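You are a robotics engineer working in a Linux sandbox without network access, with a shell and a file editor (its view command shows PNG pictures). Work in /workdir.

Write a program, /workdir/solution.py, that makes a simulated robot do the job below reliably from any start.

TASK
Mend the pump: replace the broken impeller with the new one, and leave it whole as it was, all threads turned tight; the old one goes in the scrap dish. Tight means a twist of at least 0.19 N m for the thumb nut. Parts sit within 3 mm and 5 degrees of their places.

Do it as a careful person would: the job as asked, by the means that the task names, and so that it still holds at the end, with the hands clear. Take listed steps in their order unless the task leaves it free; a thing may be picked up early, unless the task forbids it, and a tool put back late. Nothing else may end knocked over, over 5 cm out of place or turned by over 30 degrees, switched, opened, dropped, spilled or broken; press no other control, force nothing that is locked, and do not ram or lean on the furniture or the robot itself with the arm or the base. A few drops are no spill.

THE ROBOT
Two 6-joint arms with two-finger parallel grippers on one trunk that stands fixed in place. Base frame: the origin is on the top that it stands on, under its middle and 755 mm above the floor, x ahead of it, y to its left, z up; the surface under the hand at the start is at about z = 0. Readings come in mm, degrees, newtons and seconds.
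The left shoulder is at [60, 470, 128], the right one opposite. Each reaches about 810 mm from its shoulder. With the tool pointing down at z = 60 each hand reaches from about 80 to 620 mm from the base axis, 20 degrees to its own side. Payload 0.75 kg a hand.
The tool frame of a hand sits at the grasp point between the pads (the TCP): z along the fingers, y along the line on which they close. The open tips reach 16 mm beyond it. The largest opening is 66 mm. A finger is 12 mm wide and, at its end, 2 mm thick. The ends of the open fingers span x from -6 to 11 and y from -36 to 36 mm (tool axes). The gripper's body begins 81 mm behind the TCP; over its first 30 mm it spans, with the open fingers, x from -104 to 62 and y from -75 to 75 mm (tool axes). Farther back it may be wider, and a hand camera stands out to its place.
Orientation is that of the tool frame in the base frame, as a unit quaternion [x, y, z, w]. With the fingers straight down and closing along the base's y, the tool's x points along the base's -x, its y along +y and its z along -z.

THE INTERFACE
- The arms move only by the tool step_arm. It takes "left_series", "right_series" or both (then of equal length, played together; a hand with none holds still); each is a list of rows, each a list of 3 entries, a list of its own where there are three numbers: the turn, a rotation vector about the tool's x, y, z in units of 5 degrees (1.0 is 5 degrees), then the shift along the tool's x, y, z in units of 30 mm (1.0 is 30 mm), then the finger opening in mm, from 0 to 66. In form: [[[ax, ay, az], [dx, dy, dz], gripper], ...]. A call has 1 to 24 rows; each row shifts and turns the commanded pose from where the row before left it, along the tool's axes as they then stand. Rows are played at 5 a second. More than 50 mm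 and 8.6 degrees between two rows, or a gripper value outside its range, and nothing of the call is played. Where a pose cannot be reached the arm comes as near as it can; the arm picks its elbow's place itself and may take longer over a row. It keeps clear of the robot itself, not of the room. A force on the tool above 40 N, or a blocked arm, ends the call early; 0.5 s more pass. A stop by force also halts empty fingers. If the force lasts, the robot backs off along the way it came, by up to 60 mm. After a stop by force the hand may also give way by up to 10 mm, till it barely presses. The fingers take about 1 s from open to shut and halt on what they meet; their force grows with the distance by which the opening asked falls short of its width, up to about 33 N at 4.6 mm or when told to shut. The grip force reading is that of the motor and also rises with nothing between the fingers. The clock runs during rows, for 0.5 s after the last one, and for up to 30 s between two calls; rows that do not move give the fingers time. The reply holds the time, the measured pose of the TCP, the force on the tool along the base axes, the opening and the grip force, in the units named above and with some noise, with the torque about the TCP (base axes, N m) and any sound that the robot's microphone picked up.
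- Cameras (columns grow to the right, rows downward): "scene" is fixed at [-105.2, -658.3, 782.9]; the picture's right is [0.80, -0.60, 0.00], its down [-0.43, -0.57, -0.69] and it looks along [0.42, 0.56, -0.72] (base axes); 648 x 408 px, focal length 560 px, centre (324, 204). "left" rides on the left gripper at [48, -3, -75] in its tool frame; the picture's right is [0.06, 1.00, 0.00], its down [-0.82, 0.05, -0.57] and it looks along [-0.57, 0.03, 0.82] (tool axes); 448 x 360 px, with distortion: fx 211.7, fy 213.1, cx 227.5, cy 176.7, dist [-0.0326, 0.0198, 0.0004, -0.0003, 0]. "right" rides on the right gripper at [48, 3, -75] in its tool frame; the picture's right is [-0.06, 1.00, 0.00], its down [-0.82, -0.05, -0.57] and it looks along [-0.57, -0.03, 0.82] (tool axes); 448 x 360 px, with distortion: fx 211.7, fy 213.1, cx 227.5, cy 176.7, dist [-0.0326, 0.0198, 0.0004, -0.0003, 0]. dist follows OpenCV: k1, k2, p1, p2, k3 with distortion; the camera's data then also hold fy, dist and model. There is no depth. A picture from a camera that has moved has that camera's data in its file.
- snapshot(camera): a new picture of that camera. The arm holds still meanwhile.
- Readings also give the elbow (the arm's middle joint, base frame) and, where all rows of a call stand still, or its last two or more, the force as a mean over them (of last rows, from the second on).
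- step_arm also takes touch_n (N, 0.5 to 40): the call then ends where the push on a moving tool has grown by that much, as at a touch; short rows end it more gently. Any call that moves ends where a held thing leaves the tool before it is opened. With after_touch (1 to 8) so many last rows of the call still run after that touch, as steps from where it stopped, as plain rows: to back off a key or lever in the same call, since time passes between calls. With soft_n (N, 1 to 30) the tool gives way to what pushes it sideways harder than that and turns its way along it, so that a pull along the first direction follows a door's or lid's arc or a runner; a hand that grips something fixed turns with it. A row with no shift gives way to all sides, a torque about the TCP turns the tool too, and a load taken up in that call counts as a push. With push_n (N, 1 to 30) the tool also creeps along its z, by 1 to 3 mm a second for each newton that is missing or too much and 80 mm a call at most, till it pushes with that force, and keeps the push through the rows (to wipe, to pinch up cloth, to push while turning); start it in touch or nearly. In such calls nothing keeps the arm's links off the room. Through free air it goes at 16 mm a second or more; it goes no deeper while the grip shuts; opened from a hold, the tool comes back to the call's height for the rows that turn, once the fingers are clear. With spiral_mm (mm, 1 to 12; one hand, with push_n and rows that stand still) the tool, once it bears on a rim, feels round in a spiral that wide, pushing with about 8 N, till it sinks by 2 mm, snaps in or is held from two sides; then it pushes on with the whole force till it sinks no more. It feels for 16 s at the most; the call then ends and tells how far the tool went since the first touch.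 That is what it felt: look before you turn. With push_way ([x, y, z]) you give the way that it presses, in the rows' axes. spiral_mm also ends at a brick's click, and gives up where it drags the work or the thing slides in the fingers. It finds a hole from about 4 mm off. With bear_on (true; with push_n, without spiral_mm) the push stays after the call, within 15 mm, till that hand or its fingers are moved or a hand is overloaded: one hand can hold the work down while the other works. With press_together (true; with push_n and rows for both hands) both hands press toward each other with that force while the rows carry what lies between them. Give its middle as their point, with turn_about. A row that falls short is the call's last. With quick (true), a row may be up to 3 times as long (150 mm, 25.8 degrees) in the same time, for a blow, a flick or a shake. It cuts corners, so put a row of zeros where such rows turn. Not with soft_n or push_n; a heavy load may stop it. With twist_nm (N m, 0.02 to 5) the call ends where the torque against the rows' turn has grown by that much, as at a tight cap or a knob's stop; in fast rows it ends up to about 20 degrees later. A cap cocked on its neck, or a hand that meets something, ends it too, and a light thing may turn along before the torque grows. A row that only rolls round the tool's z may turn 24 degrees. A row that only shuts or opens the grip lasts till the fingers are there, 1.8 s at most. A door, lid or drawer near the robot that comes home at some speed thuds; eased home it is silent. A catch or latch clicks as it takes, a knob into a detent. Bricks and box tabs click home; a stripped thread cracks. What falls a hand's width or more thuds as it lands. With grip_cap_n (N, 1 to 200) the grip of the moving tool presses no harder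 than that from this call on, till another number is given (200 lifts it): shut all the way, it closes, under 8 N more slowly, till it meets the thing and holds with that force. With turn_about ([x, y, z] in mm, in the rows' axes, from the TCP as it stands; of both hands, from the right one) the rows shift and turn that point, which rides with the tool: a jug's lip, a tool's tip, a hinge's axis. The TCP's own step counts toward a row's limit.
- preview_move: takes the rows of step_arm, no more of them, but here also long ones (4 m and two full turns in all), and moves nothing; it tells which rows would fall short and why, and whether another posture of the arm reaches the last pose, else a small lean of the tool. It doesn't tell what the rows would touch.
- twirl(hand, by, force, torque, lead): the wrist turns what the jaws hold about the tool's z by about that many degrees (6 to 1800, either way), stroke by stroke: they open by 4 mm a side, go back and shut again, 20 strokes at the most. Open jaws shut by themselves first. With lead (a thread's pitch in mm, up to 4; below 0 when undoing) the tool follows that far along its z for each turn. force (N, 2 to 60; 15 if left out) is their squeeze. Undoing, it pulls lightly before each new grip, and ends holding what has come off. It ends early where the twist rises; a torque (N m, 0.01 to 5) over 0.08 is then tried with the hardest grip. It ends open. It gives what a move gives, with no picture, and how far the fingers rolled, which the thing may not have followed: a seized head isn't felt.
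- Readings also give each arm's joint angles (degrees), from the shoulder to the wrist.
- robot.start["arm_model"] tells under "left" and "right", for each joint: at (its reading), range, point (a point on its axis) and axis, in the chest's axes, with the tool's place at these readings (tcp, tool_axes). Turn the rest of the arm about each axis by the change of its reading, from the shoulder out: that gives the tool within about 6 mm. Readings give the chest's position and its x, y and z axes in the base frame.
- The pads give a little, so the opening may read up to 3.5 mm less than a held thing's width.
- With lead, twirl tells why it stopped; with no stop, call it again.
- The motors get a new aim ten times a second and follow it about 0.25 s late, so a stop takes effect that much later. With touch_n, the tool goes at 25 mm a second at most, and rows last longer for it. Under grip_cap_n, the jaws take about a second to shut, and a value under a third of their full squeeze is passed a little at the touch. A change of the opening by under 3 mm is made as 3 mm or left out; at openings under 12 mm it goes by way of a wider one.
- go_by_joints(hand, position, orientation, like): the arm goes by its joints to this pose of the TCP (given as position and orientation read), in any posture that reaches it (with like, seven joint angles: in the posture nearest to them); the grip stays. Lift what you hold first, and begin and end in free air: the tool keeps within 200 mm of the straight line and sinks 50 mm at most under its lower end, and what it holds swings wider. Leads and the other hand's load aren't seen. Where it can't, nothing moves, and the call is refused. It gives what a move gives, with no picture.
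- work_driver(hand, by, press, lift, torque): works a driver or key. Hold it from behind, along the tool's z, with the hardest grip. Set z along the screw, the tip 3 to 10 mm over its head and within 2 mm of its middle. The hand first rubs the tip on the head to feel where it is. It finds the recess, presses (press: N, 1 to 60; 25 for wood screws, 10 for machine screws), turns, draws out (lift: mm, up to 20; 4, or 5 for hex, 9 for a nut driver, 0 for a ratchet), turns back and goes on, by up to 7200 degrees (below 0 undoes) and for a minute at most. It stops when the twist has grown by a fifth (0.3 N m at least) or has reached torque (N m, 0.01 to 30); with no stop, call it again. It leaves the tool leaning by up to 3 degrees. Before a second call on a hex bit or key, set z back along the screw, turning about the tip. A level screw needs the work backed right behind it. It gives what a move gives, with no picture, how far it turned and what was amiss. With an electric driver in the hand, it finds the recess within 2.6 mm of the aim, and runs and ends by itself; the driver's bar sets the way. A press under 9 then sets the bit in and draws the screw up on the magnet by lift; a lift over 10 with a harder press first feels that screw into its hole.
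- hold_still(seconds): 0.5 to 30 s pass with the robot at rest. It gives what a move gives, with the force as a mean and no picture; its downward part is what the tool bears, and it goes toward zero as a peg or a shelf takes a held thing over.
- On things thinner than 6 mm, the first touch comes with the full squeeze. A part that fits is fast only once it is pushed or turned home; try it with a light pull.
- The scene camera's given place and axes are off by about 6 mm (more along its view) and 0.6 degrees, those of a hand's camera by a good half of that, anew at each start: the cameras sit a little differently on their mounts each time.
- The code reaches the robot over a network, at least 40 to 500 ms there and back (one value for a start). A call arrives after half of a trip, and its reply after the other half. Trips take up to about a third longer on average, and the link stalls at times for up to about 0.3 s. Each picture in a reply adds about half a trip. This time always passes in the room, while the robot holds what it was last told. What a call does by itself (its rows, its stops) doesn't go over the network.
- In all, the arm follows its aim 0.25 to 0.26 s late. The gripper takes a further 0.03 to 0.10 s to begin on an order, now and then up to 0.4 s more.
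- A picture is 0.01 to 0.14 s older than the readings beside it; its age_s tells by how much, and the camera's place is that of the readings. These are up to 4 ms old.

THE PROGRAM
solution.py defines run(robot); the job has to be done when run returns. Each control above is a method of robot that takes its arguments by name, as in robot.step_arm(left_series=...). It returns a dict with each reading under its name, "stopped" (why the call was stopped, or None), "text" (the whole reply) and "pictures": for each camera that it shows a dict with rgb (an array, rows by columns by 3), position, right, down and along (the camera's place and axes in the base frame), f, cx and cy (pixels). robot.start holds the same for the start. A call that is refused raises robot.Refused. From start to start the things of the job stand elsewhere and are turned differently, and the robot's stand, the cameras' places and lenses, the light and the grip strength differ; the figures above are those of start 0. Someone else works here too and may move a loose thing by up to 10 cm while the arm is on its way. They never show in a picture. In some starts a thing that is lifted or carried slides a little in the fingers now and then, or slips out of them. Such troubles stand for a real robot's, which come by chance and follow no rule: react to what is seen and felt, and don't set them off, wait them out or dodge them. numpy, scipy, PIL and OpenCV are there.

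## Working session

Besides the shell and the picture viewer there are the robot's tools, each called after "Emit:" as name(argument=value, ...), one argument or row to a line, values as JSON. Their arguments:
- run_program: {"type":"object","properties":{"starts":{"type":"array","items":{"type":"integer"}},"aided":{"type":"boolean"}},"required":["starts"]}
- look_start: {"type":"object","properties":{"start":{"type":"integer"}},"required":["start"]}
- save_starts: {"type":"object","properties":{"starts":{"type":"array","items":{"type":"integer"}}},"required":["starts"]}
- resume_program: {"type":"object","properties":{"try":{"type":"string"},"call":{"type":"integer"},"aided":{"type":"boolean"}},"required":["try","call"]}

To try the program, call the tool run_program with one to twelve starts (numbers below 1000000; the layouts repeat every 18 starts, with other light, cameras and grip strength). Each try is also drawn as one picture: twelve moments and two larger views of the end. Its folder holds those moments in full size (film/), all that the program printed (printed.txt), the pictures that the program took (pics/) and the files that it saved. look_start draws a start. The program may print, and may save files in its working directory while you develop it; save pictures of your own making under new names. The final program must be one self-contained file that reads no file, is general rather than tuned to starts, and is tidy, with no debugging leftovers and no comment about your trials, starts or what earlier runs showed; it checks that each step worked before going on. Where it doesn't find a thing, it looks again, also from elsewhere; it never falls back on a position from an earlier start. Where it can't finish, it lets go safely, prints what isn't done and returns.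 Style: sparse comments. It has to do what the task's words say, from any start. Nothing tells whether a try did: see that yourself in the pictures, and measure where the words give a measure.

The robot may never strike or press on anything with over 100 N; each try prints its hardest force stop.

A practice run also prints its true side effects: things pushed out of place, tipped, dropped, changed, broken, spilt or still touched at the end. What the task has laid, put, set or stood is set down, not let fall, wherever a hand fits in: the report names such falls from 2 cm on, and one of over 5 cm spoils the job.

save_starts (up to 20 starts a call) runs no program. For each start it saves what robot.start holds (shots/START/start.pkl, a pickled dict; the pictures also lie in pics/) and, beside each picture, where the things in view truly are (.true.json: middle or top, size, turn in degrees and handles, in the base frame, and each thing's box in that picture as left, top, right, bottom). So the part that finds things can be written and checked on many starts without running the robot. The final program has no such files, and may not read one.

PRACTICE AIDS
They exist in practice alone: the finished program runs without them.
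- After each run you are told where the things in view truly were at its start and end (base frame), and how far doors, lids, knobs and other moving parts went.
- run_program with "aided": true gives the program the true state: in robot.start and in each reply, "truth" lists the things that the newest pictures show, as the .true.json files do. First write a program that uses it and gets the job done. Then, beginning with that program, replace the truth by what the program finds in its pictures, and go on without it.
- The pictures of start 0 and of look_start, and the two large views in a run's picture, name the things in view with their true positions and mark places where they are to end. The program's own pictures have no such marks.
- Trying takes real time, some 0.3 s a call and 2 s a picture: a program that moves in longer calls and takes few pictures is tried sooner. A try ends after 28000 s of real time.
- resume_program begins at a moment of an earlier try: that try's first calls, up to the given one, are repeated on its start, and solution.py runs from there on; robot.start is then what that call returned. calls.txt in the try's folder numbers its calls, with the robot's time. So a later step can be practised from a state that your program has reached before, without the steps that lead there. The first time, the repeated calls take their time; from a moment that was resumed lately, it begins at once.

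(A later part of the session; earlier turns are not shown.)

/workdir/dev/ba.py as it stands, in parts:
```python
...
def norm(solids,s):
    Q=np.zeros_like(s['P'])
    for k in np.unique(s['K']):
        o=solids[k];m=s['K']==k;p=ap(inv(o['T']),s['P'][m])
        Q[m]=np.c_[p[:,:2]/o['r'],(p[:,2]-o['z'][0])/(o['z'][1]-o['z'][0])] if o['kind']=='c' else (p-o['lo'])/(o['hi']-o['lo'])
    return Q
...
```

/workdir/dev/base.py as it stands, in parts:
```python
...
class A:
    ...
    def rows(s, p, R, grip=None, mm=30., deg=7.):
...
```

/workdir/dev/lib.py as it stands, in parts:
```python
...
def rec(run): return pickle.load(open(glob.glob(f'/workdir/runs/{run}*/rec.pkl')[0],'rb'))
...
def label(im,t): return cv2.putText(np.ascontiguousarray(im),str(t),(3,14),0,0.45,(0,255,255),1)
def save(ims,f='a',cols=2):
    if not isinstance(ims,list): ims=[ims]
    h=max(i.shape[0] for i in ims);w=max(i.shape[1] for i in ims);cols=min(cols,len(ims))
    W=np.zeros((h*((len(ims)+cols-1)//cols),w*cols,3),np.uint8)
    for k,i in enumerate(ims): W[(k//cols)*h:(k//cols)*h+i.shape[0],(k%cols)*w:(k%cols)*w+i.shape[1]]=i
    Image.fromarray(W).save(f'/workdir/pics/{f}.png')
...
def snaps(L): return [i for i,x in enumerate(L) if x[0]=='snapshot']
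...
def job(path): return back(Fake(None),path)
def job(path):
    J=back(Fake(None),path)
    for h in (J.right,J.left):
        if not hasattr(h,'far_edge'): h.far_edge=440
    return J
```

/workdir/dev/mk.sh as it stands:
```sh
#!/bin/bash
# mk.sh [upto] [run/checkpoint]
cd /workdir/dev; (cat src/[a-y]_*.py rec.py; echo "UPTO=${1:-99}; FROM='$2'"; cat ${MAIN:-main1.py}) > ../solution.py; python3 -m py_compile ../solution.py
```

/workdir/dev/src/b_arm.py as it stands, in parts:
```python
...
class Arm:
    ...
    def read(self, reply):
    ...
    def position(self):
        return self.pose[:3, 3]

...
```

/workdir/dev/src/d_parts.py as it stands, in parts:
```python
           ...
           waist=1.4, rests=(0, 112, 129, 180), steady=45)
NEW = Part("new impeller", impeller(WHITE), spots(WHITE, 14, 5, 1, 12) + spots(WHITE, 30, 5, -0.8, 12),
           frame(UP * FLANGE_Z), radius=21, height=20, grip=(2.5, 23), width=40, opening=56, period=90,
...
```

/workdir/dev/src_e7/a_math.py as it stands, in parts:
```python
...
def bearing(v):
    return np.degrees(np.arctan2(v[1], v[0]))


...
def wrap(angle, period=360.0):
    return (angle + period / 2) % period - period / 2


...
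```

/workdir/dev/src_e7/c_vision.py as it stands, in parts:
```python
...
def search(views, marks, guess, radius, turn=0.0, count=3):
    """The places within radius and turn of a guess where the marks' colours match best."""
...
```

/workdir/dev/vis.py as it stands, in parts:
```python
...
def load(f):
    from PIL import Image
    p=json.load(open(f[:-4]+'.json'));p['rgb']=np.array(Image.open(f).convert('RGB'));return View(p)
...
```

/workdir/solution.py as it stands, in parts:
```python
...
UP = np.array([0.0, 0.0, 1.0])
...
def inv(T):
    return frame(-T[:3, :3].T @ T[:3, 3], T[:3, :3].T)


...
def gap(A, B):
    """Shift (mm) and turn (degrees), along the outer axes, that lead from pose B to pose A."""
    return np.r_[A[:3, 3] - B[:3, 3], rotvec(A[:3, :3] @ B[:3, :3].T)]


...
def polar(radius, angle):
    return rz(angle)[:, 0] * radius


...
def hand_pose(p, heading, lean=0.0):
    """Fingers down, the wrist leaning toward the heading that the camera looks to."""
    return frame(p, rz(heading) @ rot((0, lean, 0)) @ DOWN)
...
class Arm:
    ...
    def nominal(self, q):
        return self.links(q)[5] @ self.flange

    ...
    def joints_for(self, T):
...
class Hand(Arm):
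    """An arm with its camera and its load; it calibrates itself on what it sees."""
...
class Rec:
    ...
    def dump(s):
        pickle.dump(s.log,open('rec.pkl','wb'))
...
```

```bash
cd /workdir; sed -n '/CHECKPOINT 4 /,/CHECKPOINT 5 /p' runs/023_start101/log.txt | cut -c1-170; echo; sed -n '/CHECKPOINT 5 /,/CHECKPOINT 6 /p' runs/023_start110/log.txt | cut -c1-170; echo;  sed -n '/CHECKPOINT 14 /,$p' runs/023_start103/log.txt | cut -c1-170; grep -h STOP runs/023_*/log.txt | grep -v torque | cut -c1-200
```

```text
=== CHECKPOINT 4 call 211 time 333.1 take a thumb nut off
214 337 r pump 438 0.92 [-0.06 1.14 0.38 0.29 0.09 -0.18] |Fz -3 Tz -0.05 w 66.1
214 337 r over seat thumb nut 60 0.92 -0.17 |Fz -3 Tz -0.05 w 66.1
263 416 r probe -0.04 |Fz 1 Tz -0.03 w 22.1
273 430 r probe -0.05 |Fz 0 Tz -0.04 w 22.1
277 436 r parted thumb nut 80 0.24 5.9 2.1 |Fz -19 Tz -0.01 w 22.3
278 438 r TROUBLE the thumb nut doesn't come off |Fz 7 Tz -0.03 w 22.1
285 450 r pump 411 0.81 [6.23 -16.39 -0.1 0.24 0.25 0.8] |Fz -3 Tz 0.04 w 66.1
285 450 r over seat thumb nut 49 0.69 3.98 |Fz -3 Tz 0.04 w 66.1
290 456 r corners |Fz -0 Tz -0.01 w 23.8
313 491 r probe -0.08 |Fz -1 Tz -0.08 w 22.1
324 506 r probe -0.01 |Fz -0 Tz -0.01 w 22.1
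328 512 r parted thumb nut 288 0.85 14.07 0.57 |Fz -9 Tz 0.06 w 22.1
328 512 r park thumb nut [335. -420 0.] |Fz -9 Tz 0.06 w 22.1
332 525 r in hand thumb nut 58 0.87 [-0.2 0.5 0.2 0.1 -0.2 0.] 57 0.87 [0.2 0.6 -0.7 0.6 -1.3 0.] |Fz 3 Tz -0.03 w 22.1
335 530 r sunk 3 [1.14 0.23 -0.39 0.3 -0.4 -0.11] |Fz 24 Tz -0.01 w 22.1
=== CHECKPOINT 5 call 338 time 533.4 take the housing off

=== CHECKPOINT 5 call 272 time 489.6 take the housing off
275 494 r pump 431 0.89 [-0.17 -0.47 0.12 -0.21 0.02 -0.31] |Fz -5 Tz -0.04 w 65.9
275 494 r over seat housing 241 0.93 0.28 |Fz -5 Tz -0.04 w 65.9
280 502 r take housing [2.28 -0.08 65.16] |Fz 7 Tz -0.01 w 29.1
282 504 r parted housing 84 0.84 25.62 0.15 |Fz -9 Tz 0.02 w 29.1
283 507 r STOP stopped in row 6 (right hand): the held thing left the tool; the commanded pose is now the |Fz -2 Tz 0.03 w 0.0
283 507 r TROUBLE the housing slipped out |Fz -2 Tz 0.03 w 0.0
286 509 r pump 425 0.88 [-0.18 -0.08 0.06 0.03 -0.02 0.1] |Fz 3 Tz -0.01 w 64.2
286 509 r over seat housing 242 0.94 0.28 |Fz 3 Tz -0.01 w 64.2
290 516 r take housing [1.84 0.27 64.69] |Fz 9 Tz 0.05 w 29.1
292 518 r parted housing 82 0.88 25.07 0.26 |Fz -9 Tz 0.0 w 29.1
293 521 r park housing [285. -570 0.] |Fz -8 Tz -0.01 w 29.1
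295 526 r in hand housing 262 0.8 [0.2 0.8 -0.3 0 0.4 0.1] 284 0.86 [0.3 0.7 -1. 0.1 0.2 0.] |Fz -3 Tz -0.02 w 29.1
299 534 r sunk 6 [1.42 -0.72 -1.99 -0.26 -0.22 -0.09] |Fz 24 Tz 0.02 w 29.1
=== CHECKPOINT 6 call 302 time 537.6 take the shaft cap off

=== CHECKPOINT 14 call 684 time 1358.5 turn a thumb nut tight
690 1369 r recognised thumb nut 0.87 [0 2.] 47:0/-42 23:50/150 18:50/-150 at [312.5 -464.3 0.] nut 324 -143 104 1 0; nut 293 -60 104 14 0; nut 303 -461 8 -133 0 |Fz -1 Tz
690 1369 r found thumb nut 108 0.75 [-0.21 0.51 0.83 0.] [312.33 -463.83 0.84] |Fz -1 Tz -0.01 w 66.0
703 1396 r pump 314 0.92 [0.02 0.05 -0.01 -0.39 0.01 -0.15] |Fz -6 Tz -0.02 w 22.1
703 1396 r in hand thumb nut 51 0.73 [-0.1 0.2 -0.7 -0.1 0.1 0.] 55 0.79 [-1.1 0.1 0.7 -0.1 -0.1 0.] |Fz -6 Tz -0.02 w 22.1
708 1406 r dipped thumb nut [0 0.] [0.83 0.34 1.15 0.19 -0.17] |Fz 9 Tz 0.01 w 22.1
712 1412 r parted thumb nut 309 0.83 6.89 0.17 |Fz -9 Tz -0.01 w 22.1
712 1412 r started 0.74 False |Fz -9 Tz -0.01 w 22.1
716 1421 r pump 329 0.93 [-0.13 -0.01 -0.13 0.04 0.01 -0.04] |Fz -5 Tz 0.04 w 22.1
716 1421 r in hand thumb nut 53 0.77 [0 0 -0.4 0 0.1 0.] 54 0.79 [-1.5 -0.2 1. 0.8 -2.5 -0.] |Fz -5 Tz 0.04 w 22.1
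719 1427 r dipped thumb nut [1.2 0.] [-0.26 0.35 0.44 0 -0.01] |Fz 8 Tz 0.01 w 22.1
723 1434 r parted thumb nut 306 0.88 0.02 0.97 |Fz -19 Tz -0.03 w 22.1
723 1434 r started -0.69 True |Fz -19 Tz -0.03 w 22.1
730 1451 r pump 469 0.86 [-1.04 -1.68 -0.21 0.11 0.1 0.14] |Fz -6 Tz -0.04 w 66.0
730 1451 r over seat thumb nut 56 1.0 5.12 |Fz -6 Tz -0.04 w 66.0
778 1556 r STOP stopped in row 5 (right hand): the held thing left the tool; the commanded pose is now the |Fz 2 Tz 0.01 w 0.0
778 1556 r TROUBLE the thumb nut slipped out |Fz 2 Tz 0.01 w 0.0
785 1565 r pump 477 0.93 [-9.06 -2.87 0.35 0.19 0.07 -0.19] |Fz -4 Tz -0.03 w 66.0
785 1565 r over seat thumb nut 59 0.98 0.61 |Fz -4 Tz -0.03 w 66.0
792 1585 r STOP stopped in row 11 (right hand): the torque grew by the amount asked; the commanded pose is |Fz 1 Tz -0.2 w 22.1
792 1585 r down 0.61 163.32 [] |Fz 1 Tz -0.2 w 22.1
801 1596 r twists 0.33 [0.29 0.31 0.41 0.45] |Fz 0 Tz 0.44 w 22.1
807 1602 r pump 470 0.93 [-0.99 -1.34 -0.04 -0.04 -0.38 -0.37] |Fz -4 Tz -0.02 w 66.0
807 1602 r over seat thumb nut 51 0.81 -0.12 |Fz -4 Tz -0.02 w 66.0
=== CHECKPOINT 15 call 807 time 1602.3 check the work
809 1604 r pump 477 0.94 [0.01 0.21 0.22 0.03 -0.01 -0.01] |Fz -4 Tz 0.05 w 66.0
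809 1604 r over seat thumb nut 58 0.99 -0.04 |Fz -4 Tz 0.05 w 66.0
811 1606 r pump 451 0.9 [0.07 -0.38 -0.41 -0.26 0.01 -0.11] |Fz -6 Tz 0.0 w 66.0
811 1606 r over seat thumb nut 58 0.86 0.03 |Fz -6 Tz 0.0 w 66.0
813 1609 r pump 468 0.91 [-0.18 0.33 0.2 0.27 0.02 0.14] |Fz 3 Tz 0.02 w 66.0
813 1609 r over seat thumb nut 52 0.8 -0.2 |Fz 3 Tz 0.02 w 66.0
819 1621 r dish [0 0.] |Fz -3 Tz -0.02 w 66.0
825 1633 r recognised broken impeller 0.95 [-2. 0.] 121:0/-100 3:180/90 1:112/75 at [253.2 -339.2 4.] imp 271 -117 66 -38 0; imp 243 -337 14 170 0 |Fz -2 Tz -0.09 w 66.0
825 1633 r found broken impeller 140 0.83 [-0.03 0.19 1.29 -0.59] [253.17 -338.97 5.25] |Fz -2 Tz -0.09 w 66.0
=== CHECKPOINT 16 call 825 time 1633.0 end
DONE
tally [37 26 9 7 1 1]
353 578 r STOP stopped in row 1 (right hand): the force on the tool passed its limit at 40 N (the reading |Fz 4 Tz -0.03 w 16.4
479 770 r STOP stopped in row 6 (right hand): it sank and bears again, or is held from two sides; the com |Fz 6 Tz 0.02 w 40.3
196 356 r STOP stopped in row 8 (right hand): the held thing left the tool; the commanded pose is now the |Fz -3 Tz 0.02 w 0.0
543 1067 r STOP stopped in row 6 (right hand): it sank and bears again, or is held from two sides; the com |Fz -1 Tz -0.01 w 40.4
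721 1400 r STOP stopped in row 5 (right hand): the held thing left the tool; the commanded pose is now the |Fz 1 Tz 0.02 w 0.0
415 812 r STOP stopped in row 6 (right hand): it sank and bears again, or is held from two sides; the com |Fz 0 Tz 0.04 w 40.3
444 877 r STOP stopped in row 6 (right hand): it sank and bears again, or is held from two sides; the com |Fz -1 Tz 0.01 w 14.2
778 1556 r STOP stopped in row 5 (right hand): the held thing left the tool; the commanded pose is now the |Fz 2 Tz 0.01 w 0.0
421 759 r STOP stopped in row 6 (right hand): it sank and bears again, or is held from two sides; the com |Fz 2 Tz 0.05 w 40.4
196 355 r STOP stopped in row 24 (right hand): the held thing left the tool; the commanded pose is now th |Fz 1 Tz -0.03 w 0.0
524 1010 r STOP stopped in row 6 (right hand): it sank and bears again, or is held from two sides; the com |Fz 2 Tz 0.0 w 40.3
796 1503 r STOP stopped in row 5 (right hand): the held thing left the tool; the commanded pose is now the |Fz 2 Tz 0.01 w 0.0
283 507 r STOP stopped in row 6 (right hand): the held thing left the tool; the commanded pose is now the |Fz -2 Tz 0.03 w 0.0
```

```bash
cd /workdir/dev; cat t26.py; cat > t48.py <<'E'
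from lib import *
run,a,b,c=sys.argv[1],int(sys.argv[2]),int(sys.argv[3]),sys.argv[4]
L=rec(run); J=job(run+'/'+c); h=J.right; h.read(L[a][2]) if 'right_position' in L[a][2] else 0
for i in range(a,b):
    n,kw,r=L[i]
    if 'right_position' not in r or 'left_series' in kw: continue
    q0=h.q; h.read(r); S=kw.get('right_series',[[0,0,0]])
    print(i,len(S),'o',S[-1][2],'p',h.position.round(1),'q5',round(h.q[5]),'w',h.width,'F',h.force.round(),'tw',round(h.twist,2),(r['stopped'] or '')[30:70])
E
python3 t48.py 023_start101 214 279 4 | sed 's/  */ /g'
```

```text
from lib import *
run,a,b=sys.argv[1],int(sys.argv[2]),int(sys.argv[3])
L=rec(run); J=job(run+'/'+(sys.argv[4] if len(sys.argv)>4 else '12')); h=J.right
for i in range(a,b):
    n,kw,r=L[i]
    if 'right_position' in r:
        h.read(r); print(i,n[:2],len(kw.get('right_series',[])),h.position,round(h.q[5],1),'F',h.force,'T',h.torque,'w',h.width,h.squeeze,r['stopped'] and r['stopped'][:40])
    if 'truth' in r and n=='snapshot':
        print('   ',[(t['centre'],t['yaw'],t['tilt']) for t in r['truth'] if 'centre' in t and ('nut' in t['name'] or 'motor' in t['name']) and t['centre'][2]>30])
215 1 o 0 p [ 382.9 -168.4 164.3] q5 11 w 66.1 F [ 1. 2. -0.] tw -0.04 
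216 6 o 36.0 p [ 376.8 -186.8 144.3] q5 -5 w 36.0 F [-1. 0. 6.] tw 0.03 
217 3 o 36.0 p [ 377.4 -186.3 136.2] q5 -6 w 36.0 F [3. 1. 7.] tw 0.03 
218 5 o 36.0 p [ 377.4 -185.9 117.7] q5 -5 w 36.0 F [3. 0. 7.] tw 0.02 
219 1 o 0.0 p [ 377.6 -186.5 116.4] q5 -5 w 22.1 F [ 5. 2. 10.] tw -0.0 
220 8 o 0.0 p [ 376.3 -187.4 116.5] q5 -169 w 22.1 F [-4. -6. 7.] tw -0.06 
221 1 o 0.0 p [ 376.3 -187.3 116.5] q5 -169 w 22.1 F [-3. -3. -2.] tw 0.08 
222 1 o 34.0 p [ 376.6 -187.7 116.6] q5 -170 w 34.0 F [-4. -4. -2.] tw -0.03 
223 14 o 34.0 p [ 376.4 -186.6 116.6] q5 145 w 34.0 F [ 0. 1. -1.] tw 0.05 
224 2 o 34.0 p [ 376.6 -185.5 118.1] q5 145 w 34.0 F [-1. 1. -8.] tw -0.02 
225 1 o 0.0 p [ 377.2 -185.6 119. ] q5 145 w 22.1 F [ 3. 4. -4.] tw -0.02 
226 14 o 0.0 p [ 379.9 -187.9 119.9] q5 -169 w 22.1 F [ 8. 5. -0.] tw -0.04 
227 1 o 0.0 p [ 379.9 -187.9 119.9] q5 -169 w 22.1 F [7. 4. 0.] tw 0.09 
228 1 o 34.0 p [ 380.3 -188.2 120. ] q5 -169 w 34.0 F [-3. -4. -3.] tw 0.03 
229 14 o 34.0 p [ 379.8 -187. 120.5] q5 145 w 34.0 F [4. 4. 1.] tw 0.05 
230 2 o 34.0 p [ 378.2 -185.7 120.3] q5 145 w 34.0 F [ 2. 0. -2.] tw -0.04 
231 2 o 34.0 p [ 378. -185.8 120.2] q5 145 w 34.0 F [6. 5. 1.] tw -0.01 
232 1 o 0.0 p [ 378.5 -186.7 120.4] q5 145 w 22.1 F [-3. -4. -0.] tw -0.02 
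233 14 o 0.0 p [ 379.8 -188.2 121.1] q5 -169 w 22.1 F [ 1. -1. -0.] tw -0.03 
234 1 o 0.0 p [ 379.8 -188.1 121.1] q5 -169 w 22.1 F [ 1. 1. -0.] tw 0.09 
235 1 o 34.0 p [ 379.7 -188.1 121.1] q5 -169 w 34.0 F [ 1. 2. -1.] tw 0.06 
236 14 o 34.0 p [ 380.2 -188.6 121.3] q5 146 w 34.0 F [ 0. -0. -1.] tw 0.02 
237 2 o 34.0 p [ 377.7 -186.6 121.4] q5 146 w 34.0 F [ 1. 0. -1.] tw -0.06 
238 1 o 0.0 p [ 378. -187.1 121.6] q5 146 w 22.1 F [-2. -4. -0.] tw 0.05 
239 14 o 0.0 p [ 381.1 -188.3 122.1] q5 -169 w 22.1 F [ 0. -4. -0.] tw -0.07 
240 1 o 0.0 p [ 381.1 -188.3 122.1] q5 -170 w 22.1 F [-3. -3. 1.] tw 0.09 
241 1 o 34.0 p [ 381.5 -188.7 122.2] q5 -170 w 34.0 F [-4. -5. -2.] tw 0.0 
242 14 o 34.0 p [ 381.2 -188.2 122.5] q5 145 w 34.0 F [2. 2. 0.] tw 0.02 
243 2 o 34.0 p [ 379.6 -186.4 122.3] q5 145 w 34.0 F [7. 4. 1.] tw -0.02 
244 2 o 34.0 p [ 378.7 -185.9 122.1] q5 145 w 34.0 F [8. 6. 2.] tw 0.02 
245 2 o 34.0 p [ 378.3 -185.8 122.1] q5 145 w 34.0 F [ 3. 1. -1.] tw -0.03 
246 2 o 34.0 p [ 377.8 -185.5 122. ] q5 145 w 34.0 F [8. 6. 1.] tw -0.0 
247 1 o 0.0 p [ 378.7 -186.5 122. ] q5 145 w 22.1 F [10. 6. 1.] tw 0.02 
248 14 o 0.0 p [ 379.8 -189.2 122.7] q5 -169 w 22.1 F [-5. -8. -2.] tw -0.01 
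249 1 o 0.0 p [ 379.8 -189.1 122.7] q5 -170 w 22.1 F [-3. -2. 1.] tw 0.09 
250 1 o 34.0 p [ 380.2 -189.5 122.8] q5 -170 w 34.0 F [-4. -5. -3.] tw -0.02 
251 14 o 34.0 p [ 380.7 -189.2 123.2] q5 145 w 34.0 F [-0. -0. -2.] tw -0.0 
252 2 o 34.0 p [ 377.7 -185.9 123.3] q5 145 w 34.0 F [-2. -3. -3.] tw 0.01 
253 1 o 0.0 p [ 377.8 -186.4 123.6] q5 145 w 22.1 F [-2. -4. 1.] tw 0.0 
254 14 o 0.0 p [ 382.7 -189.3 123.8] q5 -169 w 22.1 F [8. 1. 1.] tw -0.02 
255 1 o 0.0 p [ 382.6 -189.3 123.8] q5 -169 w 22.1 F [8. 7. 5.] tw 0.07 
256 1 o 34.0 p [ 383. -189.6 123.9] q5 -169 w 34.0 F [-4. -4. -1.] tw 0.0 
257 14 o 34.0 p [ 383. -190.2 124.3] q5 145 w 34.0 F [-1. -1. -1.] tw 0.06 
258 2 o 34.0 p [ 377. -187.2 125. ] q5 145 w 34.0 F [-8. -6. -6.] tw -0.02 
259 2 o 34.0 p [ 377.7 -187.7 123.4] q5 145 w 34.0 F [-0. -1. 4.] tw -0.04 
260 2 o 34.0 p [ 378.3 -187.2 123.1] q5 145 w 34.0 F [5. 4. 1.] tw 0.03 
261 2 o 34.0 p [ 377.7 -186.5 123.3] q5 146 w 34.0 F [-2. -2. -4.] tw 0.01 
262 1 o 0.0 p [ 379. -187.2 123.3] q5 146 w 22.3 F [4. 1. 0.] tw 0.02 
263 1 o 0.0 p [ 378.7 -187. 123.4] q5 141 w 22.1 F [-3. -4. 1.] tw -0.04 
264 1 o 0.0 p [ 378.7 -187. 123.4] q5 141 w 22.1 F [-2. -1. -0.] tw 0.1 
265 14 o 0.0 p [ 384.4 -189.7 124.3] q5 -169 w 21.8 F [ 6. 0. -0.] tw 0.01 
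266 1 o 0.0 p [ 384.3 -189.7 124.3] q5 -169 w 21.8 F [3. 3. 2.] tw 0.07 
267 1 o 34.0 p [ 384.6 -189.8 124.4] q5 -169 w 33.7 F [-4. -4. -2.] tw -0.01 
268 14 o 34.0 p [ 384.3 -189.8 124.2] q5 146 w 33.7 F [-0. 0. 0.] tw 0.02 
269 2 o 34.0 p [ 378.2 -185.7 124.4] q5 146 w 33.7 F [ 0. 0. -2.] tw -0.03 
270 2 o 34.0 p [ 377.3 -185.8 124.3] q5 146 w 33.7 F [10. 8. -0.] tw -0.02 
271 2 o 34.0 p [ 377.1 -186.9 123. ] q5 146 w 33.7 F [9. 8. 4.] tw -0.02 
272 1 o 0.0 p [ 379.8 -189.3 122.9] q5 146 w 22.1 F [6. 3. 1.] tw 0.0 
273 1 o 0.0 p [ 379.4 -189.2 123. ] q5 142 w 22.1 F [3. 0. 0.] tw -0.05 
274 1 o 0.0 p [ 379.4 -189.2 123. ] q5 142 w 22.1 F [3. 4. 1.] tw 0.06 
275 14 o 0.0 p [ 383.5 -192.4 123.5] q5 -169 w 22.1 F [-1. -5. -1.] tw -0.08 
276 6 o 0.0 p [ 383.3 -193.2 132.6] q5 -168 w 22.3 F [ -8. -6. -19.] tw -0.03 
278 5 o 0.0 p [ 387.4 -200.2 124.3] q5 -169 w 22.1 F [ 4. -4. 7.] tw -0.01 
```

```bash
cd /workdir/dev; grep -n -B8 -A8 "passed its limit" ../runs/023_start100/log.txt | cut -c1-170; python3 t48.py 023_start100 344 360 7 | sed 's/  */ /g'
```

```text
70-329 536 r take shaft cap [3.26 -0.17 19.59] |Fz 8 Tz -0.01 w 14.6
71-331 540 r parted shaft cap 240 0.76 32.79 0.32 |Fz -9 Tz 0.0 w 14.6
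72-336 542 r park shaft cap [290 -430 0.] |Fz -9 Tz 0.02 w 14.6
73-338 556 r in hand shaft cap 28 1.0 [-1.6 0.6 0 0 0 -0.] 28 1.0 [-1.8 0.7 0.3 0.1 -0.3 -0.] |Fz 8 Tz -0.01 w 14.6
74-341 562 r sunk 3 [0.54 -0.03 -0.42 0.25 -0.07 -0.24] |Fz 29 Tz -0.13 w 14.6
75-=== CHECKPOINT 7 call 344 time 565.2 put the broken impeller in the scrap dish
76-347 570 r pump 369 0.89 [0.28 0.3 0.5 -0.03 0.18 -0.17] |Fz -7 Tz -0.03 w 65.7
77-347 570 r over seat broken impeller 65 0.84 0.04 |Fz -7 Tz -0.03 w 65.7
78:353 578 r STOP stopped in row 1 (right hand): the force on the tool passed its limit at 40 N (the reading |Fz 4 Tz -0.03 w 16.4
79-353 578 r take broken impeller [3.1 -0.27 22.53] |Fz 4 Tz -0.03 w 16.4
80-355 580 r parted broken impeller 196 0.95 32.16 0.54 |Fz -8 Tz -0.02 w 15.5
81-362 592 r dish [-0.97 -0.67] |Fz 3 Tz -0.06 w 15.2
82-364 596 r in hand broken impeller 56 0.86 [-0.1 0.4 0 0 0 -0.] 66 0.99 [-0.4 0.4 0.6 -1.1 -0.9 0.3] |Fz 8 Tz -0.01 w 15.2
83-367 602 r sunk 3 [1.49 1.74 1.6 0.3 -0.4 -0.74] |Fz 35 Tz -0.29 w 15.2
84-375 615 r dish [0.15 0.36] |Fz 3 Tz -0.06 w 66.0
85-380 621 r recognised broken impeller 0.99 [2. 0.] 136:0/0 6:180/-180 3:129/150 at [196.8 -329.9 4.] imp 243 151 16 32 0; imp 199 -336 14 -91 0 |Fz -2 Tz 0.1 w 66.0
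86-380 621 r found broken impeller 155 0.9 [0.16 -0.58 1.07 -0.] [196.98 -330.48 5.08] |Fz -2 Tz 0.1 w 66.0
344 6 o 30.0 p [ 293.9 -431.4 62. ] q5 21 w 29.4 F [ 1. 2. -11.] tw 0.07 
345 1 o 0 p [ 294.1 -431.1 62.2] q5 21 w 29.4 F [-0. -2. -0.] tw 0.01 
346 19 o 66.0 p [ 322.3 -109.2 166.2] q5 2 w 65.7 F [-10. -15. -7.] tw -0.05 
349 1 o 0 p [ 322.3 -109.1 166.5] q5 1 w 65.7 F [ 0. 0. -1.] tw 0.03 
350 6 o 36.0 p [331.1 -95. 109.4] q5 5 w 35.6 F [3. 3. 7.] tw 0.04 
351 3 o 36.0 p [331.5 -94.9 99.4] q5 5 w 35.6 F [2. 3. 6.] tw -0.05 
352 5 o 36.0 p [331.3 -95.3 78.9] q5 5 w 35.6 F [2. 4. 6.] tw 0.01 
353 1 o 0.0 p [330.8 -95.5 78.9] q5 5 w 16.4 F [2. 3. 4.] tw -0.03 the force on the tool passed its limit 
354 10 o 0.0 p [331.3 -95.5 110.8] q5 5 w 15.5 F [-0. -1. -8.] tw -0.04 
356 1 o 0 p [332. -95.4 111.7] q5 5 w 15.5 F [-4. -5. -4.] tw 0.02 
357 16 o 0.0 p [ 195.5 -330.9 189.9] q5 92 w 15.5 F [ 7. 10. 3.] tw 0.01 
359 1 o 0 p [ 195.6 -331.3 189.8] q5 92 w 15.5 F [-2. 0. -4.] tw 0.02 
```

```bash
cd /workdir; for r in runs/023_*; do echo "$r: $(sed -n '/CHECKPOINT 9 /,/CHECKPOINT 10 /p' $r/log.txt | grep -E 'take new|in hand|dipped|spiral|over seat' | sed -E 's/\|Fz.*//; s/^[0-9]+ [0-9]+ r //; s/new impeller //; s/stopped in row.*//' | tr -d '\n')"; done | cut -c5-290
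```

```text
/023_start100: take [2.6 0.01 21.64] in hand 86 0.89 [0.4 0.6 0 -0.1 0 0.3] 89 0.93 [0.9 0.7 -0.8 -0.2 -0.1 0.4] dipped [0 0.] [-0.07 0.1 -7.8 -0.72 0.38] over seat 69 0.87 0.5 
/023_start101: take [2.24 -0.45 21.93] in hand 82 0.89 [2.7 0.8 0 0 0 0.3] 87 0.95 [1.7 0.7 1.6 0.3 -0.6 0.3] dipped [0 0.] [0.72 0.26 3.53 0.18 -0.13] spiral -6.22 right joints allow a turn about the tool's z of: [150.0, -190.0] | the right tool went since the first touch: [-1.5, -0.8
/023_start102: take [2.19 0.29 21.6] in hand 98 0.9 [0.4 -0.2 0 0 -0.1 0.4] 100 0.9 [0.4 -0.2 -0.1 0 -0.7 0.4] dipped [0 0.] [0.73 -0.06 0.2 -0.05 -0.02] spiral -27.54 right joints allow a turn about the tool's z of: [150.0, -190.0] | the right tool went since the first touch: [0.2, 0.
/023_start103: take [3.48 -0.05 23.44] in hand 76 0.86 [-0.8 0.2 0 -0.1 0 0.1] 72 0.84 [-0.8 0.1 -0.1 0 -0.8 -0.] dipped [0 0.] [-0.29 -0.41 0.99 -0.1 0.05] spiral -26.57 right joints allow a turn about the tool's z of: [260.0, -90.0] | the right tool went since the first touch: [-0.1,
/023_start104: take [3.06 0.81 23.6] in hand 93 0.96 [-1.1 0.7 0 -0.1 -0.1 -0.4] 94 0.96 [-1. 0.7 -0.2 -0.3 -0.7 -0.5] dipped [0 0.] [0.24 0.93 -6.81 -0.67 0.56] over seat 69 0.87 0.39 
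/023_start105: take [2.46 -0.08 21.53] in hand 46 0.53 [-2.9 -0.3 -0.1 0 0 -0.5] 74 0.93 [-1. -0.2 -3.5 -0.1 -0.5 0.2] dipped [0 0.] [0.05 0.37 0.92 0.21 -0.24] spiral -26.41 right joints allow a turn about the tool's z of: [100.0, -240.0] | the right tool went since the first touch: [
/023_start106: take [2.36 0.42 23.11] in hand 68 0.84 [2.4 0.5 0.1 -0.1 0 0.7] 75 0.89 [2.3 0.5 0.4 -0.3 -0.6 0.5] dipped [0 0.] [-0.42 -0.48 -9.13 -1.03 0.8] over seat 49 0.79 1.49 
/023_start107: take [1.64 0.42 24.35] in hand 80 0.95 [1.2 -0.1 0 0 0 -0.5] 81 0.95 [1.2 -0.1 0 0.2 0 -0.5] dipped [0 0.] [-0.27 0.83 -6.09 -0.82 0.82] over seat 68 0.89 0.34 
/023_start108: take [2.45 0.38 23.09] in hand 83 0.94 [1.5 -0.4 0.1 0 0.1 0.2] 81 0.94 [1. -0.5 0.8 -0.3 -0.1 0.] dipped [0 0.] [-0.34 0.62 1.31 0.04 0.15] spiral -26.79 right joints allow a turn about the tool's z of: [120.0, -220.0] | the right tool went since the first touch: [-0.4,
/023_start109: take [1.63 -0.35 22.98] in hand 77 0.86 [0.8 0.6 0 -0.1 0 0.] 81 0.93 [1. 0.7 -0.4 -0.4 -0.7 -0.1] dipped [0 0.] [-0.24 -0.15 -8.21 -0.88 0.88] over seat 52 0.81 1.65 
/023_start110: take [1.97 0.03 21.95] in hand 85 0.89 [-0.4 0.6 -0.1 0 -0.1 -0.3] 90 0.94 [0.5 0.7 -1.4 -0.3 -0.7 -0.1] dipped [0 0.] [0.62 0.3 -7.33 -0.94 0.34] over seat 59 0.74 0.24 
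/023_start111: take [2.49 -0.19 21.88] in hand 74 0.95 [0.3 0.6 0 0 -0.1 -0.4] 75 0.95 [0.8 0.6 -0.8 -0.2 -0.5 -0.3] dipped [0 0.] [0.22 0.11 -7.84 -1.02 0.21] over seat 67 0.88 0.9 
```

```bash
cd /workdir/dev; cat > exp14.py <<'E'
def run(robot):
    h=Hand(robot,'right'); T0=h.nominal(h.q); out=[]
    def row(A,B):
        s=gap(inv(A)@B,np.eye(4)); return [(s[3:]/5).tolist(),(s[:3]/30).tolist(),66.]
    def ok(T):
        q=h.joints_for(T)
        if q is None: return None
        qs=[h.q+(q-h.q)*f for f in np.linspace(0,1,9)]; Ps=[h.nominal(x) for x in qs]
        r=robot.preview_move(right_series=[row(a,b) for a,b in zip(Ps,Ps[1:])])
        out.append((T,q,r['text'])); return r['text']
    for r,z,lean in [(r,z,0) for r in (110,130,150,170,190) for z in (20,80,150,220)]+[(r,20,l) for r in (150,190,230,270) for l in (-50,-25,38)]:
        for turn in (0,-45,45,-90,90,-130,130,165):
            ok(hand_pose(h.shoulder*[1,1,0]+polar(r,10)+UP*z,10+turn,lean)); 
    import pickle; pickle.dump(out,open('prev.pkl','wb')); print(out[0][2]); print(out[-1][2])
E
cat src/[a-f]_*.py exp14.py > ../solution.py; sed -i '/#D$/d' ../solution.py; python3 -m py_compile ../solution.py
```

```text
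(no output)
```

Emit:
run_program(
  starts=[7],
  aided=true,
)

```text
start 7: the program ran to its end; ended at 15 s after 247 calls; force stops 0; side effects: none; picture: runs/024_start7/film.png
truly, at the start (base frame, mm): drain pump motor middle [360.0, -110.0, 52.0], turned -94.0 degrees; new impeller middle [291.0, 144.0, 16.0], turned -151.0 degrees; pump housing middle [358.0, -110.0, 90.0], turned -94.0 degrees; thumb nut middle [412.0, -114.0, 104.0], turned -94.0 degrees; thumb nut middle [342.0, -61.0, 104.0], turned -94.0 degrees; thumb nut middle [335.0, -155.0, 104.0], turned -94.0 degrees; pump scrap top [249.0, -330.0, 4.0], turned -99.0 degrees; scrap dish middle [249.0, -330.0, 15.0], turned -99.0 degrees; large fountain tier middle [60.0, -140.0, 16.0], turned -81.0 degrees; drain pump leaflet middle [595.0, -100.0, 133.0], turned -90.0 degrees
truly, at the end (base frame, mm): drain pump motor middle [360.0, -110.0, 52.0], turned -94.0 degrees; new impeller middle [291.0, 144.0, 16.0], turned -151.0 degrees; pump housing middle [358.0, -110.0, 90.0], turned -94.0 degrees; thumb nut middle [412.0, -114.0, 104.0], turned -94.0 degrees; thumb nut middle [342.0, -61.0, 104.0], turned -94.0 degrees; thumb nut middle [335.0, -155.0, 104.0], turned -94.0 degrees; pump scrap top [249.0, -330.0, 4.0], turned -99.0 degrees; scrap dish middle [249.0, -330.0, 15.0], turned -99.0 degrees; large fountain tier middle [60.0, -140.0, 16.0], turned -81.0 degrees; drain pump leaflet middle [595.0, -100.0, 133.0], turned -90.0 degrees; pump spares tray middle [325.0, 150.0, 8.0], turned -90.0 degrees
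right hand would fall short: row 8 (row 8: the arm would meet the robot's body; short by 29.0 mm and 1.0 degrees; no clear posture reaches the last pose from here)
every row is in reach
```

```bash
cd /workdir/dev; ./mk.sh; cat > t49.py <<'E'
from lib import *
import re
D=pickle.load(open('/workdir/runs/024_start7/prev.pkl','rb')); rows={}
for T,q,t in D:
    r=round(np.linalg.norm(T[:2,3]-[60,-470])); lean=round(np.degrees(np.arcsin(T[2,0]))); turn=round(wrap(bearing(T[:2,1])-90-10))
    m=re.search(r'short by ([\d.]+) mm and ([\d.]+) deg',t)
    rows.setdefault((r,round(T[2,3]),lean),[]).append(f"{turn}:"+('ok' if 'every' in t else ('B' if 'body' in t else 'S' if 'itself' in t else '?')+(m.group(1)[:-2] if m else '')))
for k,v in rows.items(): print(k,' '.join(v))
print({re.sub(r'[\d.]+','#',t)[:140] for _,_,t in D})
E
python3 t49.py
```

```text
(110, 20, 0) 0:B29 -45:B9 45:B11 -90:B22 90:B22 -130:B22 130:B23 165:B7
(110, 80, 0) 0:B16 -45:B29 45:B27 -90:B29 90:B29 -130:B25 130:B28 165:B23
(110, 150, 0) 0:ok -45:ok 45:ok -90:ok 90:ok -130:ok 130:ok 165:ok
(110, 220, 0) 0:ok -45:ok 45:ok -90:ok 90:ok -130:ok 130:ok 165:ok
(130, 20, 0) 0:B7 -45:B38 45:B41 -90:B52 90:B52 -130:B4 130:B52 165:B34
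(130, 80, 0) 0:ok -45:B13 45:B21 -90:B25 90:B25 -130:B22 130:B13 165:ok
(130, 150, 0) 0:ok -45:ok 45:ok -90:ok 90:ok -130:ok 130:ok 165:ok
(130, 220, 0) 0:ok -45:ok 45:ok -90:ok 90:ok -130:ok 130:ok 165:ok
(150, 20, 0) 0:ok -45:B21 45:B27 -90:B31 90:B28 -130:B32 130:B30 165:B5
(150, 80, 0) 0:ok -45:ok 45:ok -90:B4 90:B4 -130:ok 130:ok 165:ok
(150, 150, 0) 0:ok -45:ok 45:ok -90:ok 90:ok -130:ok 130:ok 165:ok
(150, 220, 0) 0:ok -45:ok 45:ok -90:ok 90:ok -130:ok 130:ok 165:ok
(170, 20, 0) 0:ok -45:ok 45:B4 -90:B4 90:B4 -130:B9 130:ok 165:ok
(170, 80, 0) 0:ok -45:ok 45:ok -90:ok 90:ok -130:ok 130:ok 165:ok
(170, 150, 0) 0:ok -45:ok 45:ok -90:ok 90:ok -130:ok 130:ok 165:ok
(170, 220, 0) 0:ok -45:ok 45:ok -90:ok 90:ok -130:ok 130:ok 165:ok
(190, 20, 0) 0:ok -45:ok 45:ok -90:ok 90:ok -130:ok 130:ok 165:ok
(190, 80, 0) 0:ok -45:ok 45:ok -90:ok 90:ok -130:ok 130:ok 165:ok
(190, 150, 0) 0:ok -45:ok 45:ok -90:ok 90:ok -130:ok 130:ok 165:ok
(190, 220, 0) 0:ok -45:ok 45:ok -90:ok 90:ok -130:ok 130:ok 165:ok
(150, 20, -50) -45:B31 45:B16 -90:B27 90:B22 -130:ok 130:ok
(150, 20, -25) 0:B27 -45:B46 45:B41 -90:B27 90:B21 -130:B12 130:ok
(150, 20, 38) 0:ok -45:ok 45:ok -90:B22 90:B34 -130:B10 130:B12
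(190, 20, -50) -45:B33 45:B24 -90:ok 90:ok -130:ok 130:ok
(190, 20, -25) 0:B16 -45:ok 45:B4 -90:ok 90:ok -130:ok 130:ok 165:ok
(190, 20, 38) 0:ok -45:ok 45:ok -90:ok 90:ok -130:B23 130:B33 165:B61
(230, 20, -50) -45:ok 45:ok -90:ok 90:ok -130:ok 130:ok
(230, 20, -25) 0:ok -45:ok 45:ok -90:ok 90:ok -130:ok 130:ok 165:ok
(230, 20, 38) 0:ok -45:ok 45:ok -90:ok 90:ok -130:ok 130:ok 165:B43
(270, 20, -50) 0:ok -45:ok 45:ok -90:ok 90:ok -130:ok 130:ok
(270, 20, -25) 0:ok -45:ok 45:ok -90:ok 90:ok -130:ok 130:ok 165:ok
(270, 20, 38) 0:ok -45:ok 45:ok -90:ok 90:ok -130:ok 130:ok 165:ok
{'every row is in reach', "right hand would fall short: row # (row #: the arm would meet the robot's body; short by # mm and # degrees; no clear posture reaches the la", "right hand would fall short: row #, # (row #: the arm would meet the robot's body; short by # mm and # degrees; no clear posture reaches the"}
```

```bash
cd /workdir/dev; cat > t50.py <<'E'
from lib import *
D=pickle.load(open('/workdir/runs/024_start7/prev.pkl','rb')); ok=np.array(['every' in t for _,_,t in D]); Ts=np.array([T for T,_,_ in D]); res=[]
for a,b,c,x,H in product((40,55,70,85),(60,80,100,120),(120,160,200),(-20,0,20),(60,90,110,128,150)):
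    P=np.array([[x,-a,-b],[x,0,-b],[x,a,-b],[0,0,-c],[0,0,-30]]); W=np.einsum('nij,kj->nki',Ts[:,:3,:3],P)+Ts[:,None,:3,3]-[60,-470,0]
    W[...,2]=np.maximum(W[...,2]-H,0); d=np.linalg.norm(W,axis=2).min(1); R=d[~ok].max(); res.append(((d[ok]<=R).sum(),a,b,c,x,H,round(R)))
res.sort(); print(ok.sum(),len(ok)); print(res[:14])
E
python3 t50.py
```

```text
182 247
[(18, 40, 100, 160, 0, 60, 162), (19, 55, 120, 120, 0, 60, 158), (19, 55, 120, 160, 0, 60, 158), (20, 40, 60, 160, 0, 90, 148), (20, 55, 120, 200, 0, 60, 158), (21, 40, 80, 160, 0, 90, 150), (22, 40, 80, 160, 0, 60, 162), (25, 40, 60, 160, 0, 110, 145), (25, 70, 120, 120, 0, 60, 158), (25, 70, 120, 160, 0, 60, 158), (26, 40, 60, 200, 0, 110, 145), (26, 40, 80, 200, 0, 90, 153), (26, 55, 100, 160, 0, 60, 162), (26, 70, 120, 200, 0, 60, 158)]
```

```bash
cd /workdir; for s in 6 10 12; do echo "--- $s"; grep -A12 -m1 -E "DROPPED" <(tac runs/022_start$s/log.txt | sed '/DROPPED/q' | tac) | cut -c1-200 | sed 's/|Fz.*//'; done; cd dev; python3 - <<'E'
from lib import *
ims=[]
for s in (6,10,12):
    L=rec(f'022_start{s}'); S=snaps(L); k=[i for i in S if L[i][1]['camera']=='scene'][-1]; after=[i for i in S if i>k]
    for i in after[:2]: ims.append(label(L[i][2]['pictures']['right']['rgb'].copy(),f'{s}:{i}'))
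save(ims,cols=2)
E
```

```text
--- 6
288 510 r TROUBLE the housing was DROPPED 
289 510 r LOST [370.49 -237.17 182.36] mot 359 -120 52 -52 0; imp 275 110 16 -90 0; hou 380 -190 85 -11 39; cap 359 -120 83 -52 0; imp 359 -120 66 -52 0 
302 537 r sweep 0.70 [347. -215. 0.] 0.60 [377. -180 56.] 0.59 [369. -184. 56.] 0.58 [385. -184. 56.] 0.58 [500 -296. 0.] 
329 596 r sweep 0.48 [500 -215. 0.] 0.47 [506. -260 0.] 0.47 [512. -308. 0.] 0.46 [509. -257. 0.] 0.41 [515. -305. 0.] 
346 638 r TROUBLE the housing can't be found 
362 672 r sweep 0.70 [347. -215. 0.] 0.64 [379. -180 56.] 0.63 [385. -184. 56.] 0.62 [387. -184. 56.] 0.60 [369. -180 56.] 
388 727 r sweep 0.48 [506. -260 0.] 0.47 [512. -308. 0.] 0.46 [509. -257. 0.] 0.42 [515. -305. 0.] 0.40 [518. -311. 0.] 
406 769 r TROUBLE the housing can't be found 
421 798 r sweep 0.70 [350 -215. 0.] 0.64 [379. -180 56.] 0.63 [385. -184. 56.] 0.62 [387. -184. 56.] 0.61 [369. -180 56.] 
447 852 r sweep 0.48 [503. -218. 0.] 0.47 [506. -260 0.] 0.47 [512. -311. 0.] 0.46 [509. -257. 0.] 0.40 [515. -308. 0.] 
464 895 r TROUBLE the housing can't be found 
GAVE UP take the housing off
--- 10
335 732 r TROUBLE the thumb nut was DROPPED 
336 732 r LOST [307.41 -160.05 162.51] mot 333 -107 52 -80 0; imp 243 151 16 32 0; hou 331 -108 90 -80 0; nut 314 -156 120 94 0; nut 319 -158 104 -80 0 
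343 748 r recognised thumb nut 0.07 [22. -30.] 2:90/-60 1:90/120 -2:50/-90 at [329. -176.7 19.6] nut 314 -156 120 94 0; nut 319 -158 104 -80 0 
352 771 r sweep 0.23 [304. -145. 96.] 0.20 [276. -147. 56.] 0.19 [290 -151. 96.] 0.15 [482. -60 0.] 0.14 [290 -143. 76.] 
358 789 r recognised thumb nut 0.19 [4. 2.] 14:50/150 13:50/-45 11:50/30 at [319.9 -154.3 110.2] nut 314 -156 120 94 0; nut 319 -158 104 -80 0 
363 804 r recognised 7:0/0 6:50/-150 5:50/120 at [314.7 -152.1 96.1] 
369 817 r recognised thumb nut 0.2 [0 6.] 20:90/-165 16:90/0 12:90/60 at [277.2 -146.3 68.7] nut 315 -156 121 93 6; nut 320 -158 104 -80 0 
374 836 r recognised 5:90/-150 1:90/15 0:50/-150 at [288.1 -128.7 66.7] 
380 852 r recognised thumb nut 0.22 [24. 12.] 19:90/75 16:50/-120 12:90/-105 at [302.9 -143.6 109.7] nut 314 -155 120 94 0; nut 320 -158 104 -80 0 
385 866 r recognised 7:90/75 6:50/-120 5:0/0 at [308.9 -153.6 116.7] 
392 885 r recognised thumb nut 0.34 [30 10.] 11:90/180 10:90/0 1:50/135 at [521.2 -40.1 20.6] nut 314 -155 120 94 0; nut 320 -158 104 -80 0 
397 903 r recognised -4:90/180 -5:50/180 -5:90/0 at [512.2 -40.1 18.6] 
407 931 r sweep -0.46 [515. -147. 0.] -0.53 [518. -225. 0.] -0.58 [527. -237. 0.] -0.63 [527. -138. 0.] -1.27 [611. -117. 0.] 
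--- 12
127 229 r TROUBLE the thumb nut was DROPPED 
131 237 r pump 490 0.84 [0.3 -0.01 0.31 0.01 -0.04 -0.01] 
131 237 r over seat thumb nut 
133 240 r pump 334 0.73 [-0.06 0.15 0.31 0.08 0.11 -0.13] 
133 240 r over seat thumb nut 
136 247 r pump 430 0.79 [-0.26 0.11 0.04 -0.32 -0.05 0.34] 
136 247 r over seat thumb nut 
136 247 r TROUBLE the thumb nut isn't on the pump 
141 256 r recognised thumb nut 0.0 [-30 -30.] 0:0/0 0:180/180 0:50/0 at [343.7 -146.9 -2.] nut 435 -54 12 137 90; nut 292 -113 104 -58 0; nut 342 -192 104 -58 0 
150 276 r sweep 0.62 [440 -45. 0.] 0.46 [485. -57. 0.] 0.34 [491. -39. 0.] 0.05 [476. -45. 0.] 0.01 [488. -72. 0.] 
156 294 r recognised thumb nut 0.6 [2. 0.] 24:90/45 16:90/-135 11:50/-150 at [434. -53.5 11.6] nut 435 -54 12 137 90; nut 292 -113 104 -58 0; nut 342 -192 104 -58 0 
161 308 r recognised 21:90/45 14:90/-135 10:0/0 at [434. -53.5 11.6] 
161 308 r TROUBLE the thumb nut lies where the hand can't get at it Traceback (most recent call last):
  File "<stdin>", line 4, in <module>
IndexError: list index out of range
```

View /workdir/pics/a.png

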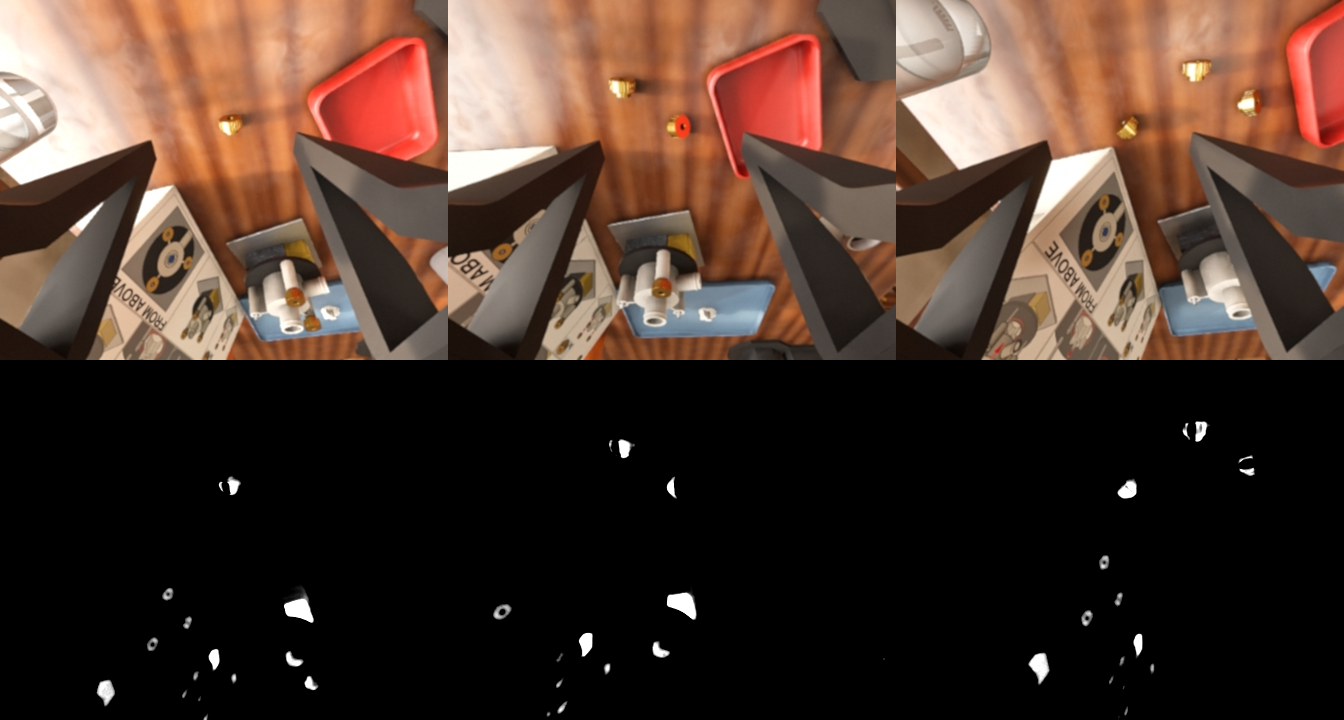

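```bash
cd /workdir/dev; python3 - <<'E'
from lib import *
ims=[]
for s,ks in ((6,(293,296,299)),(10,(340,356,358)),(12,(154,156,159))):
    L=rec(f'022_start{s}'); S=[i for i in snaps(L) if L[i][1]['camera']=='right']
    for k in ks:
        i=min(S,key=lambda i:abs(i-k)); ims.append(label(L[i][2]['pictures']['right']['rgb'].copy(),f'{s}:{i}'))
save(ims,cols=3)
E
```

```text
(no output)
```

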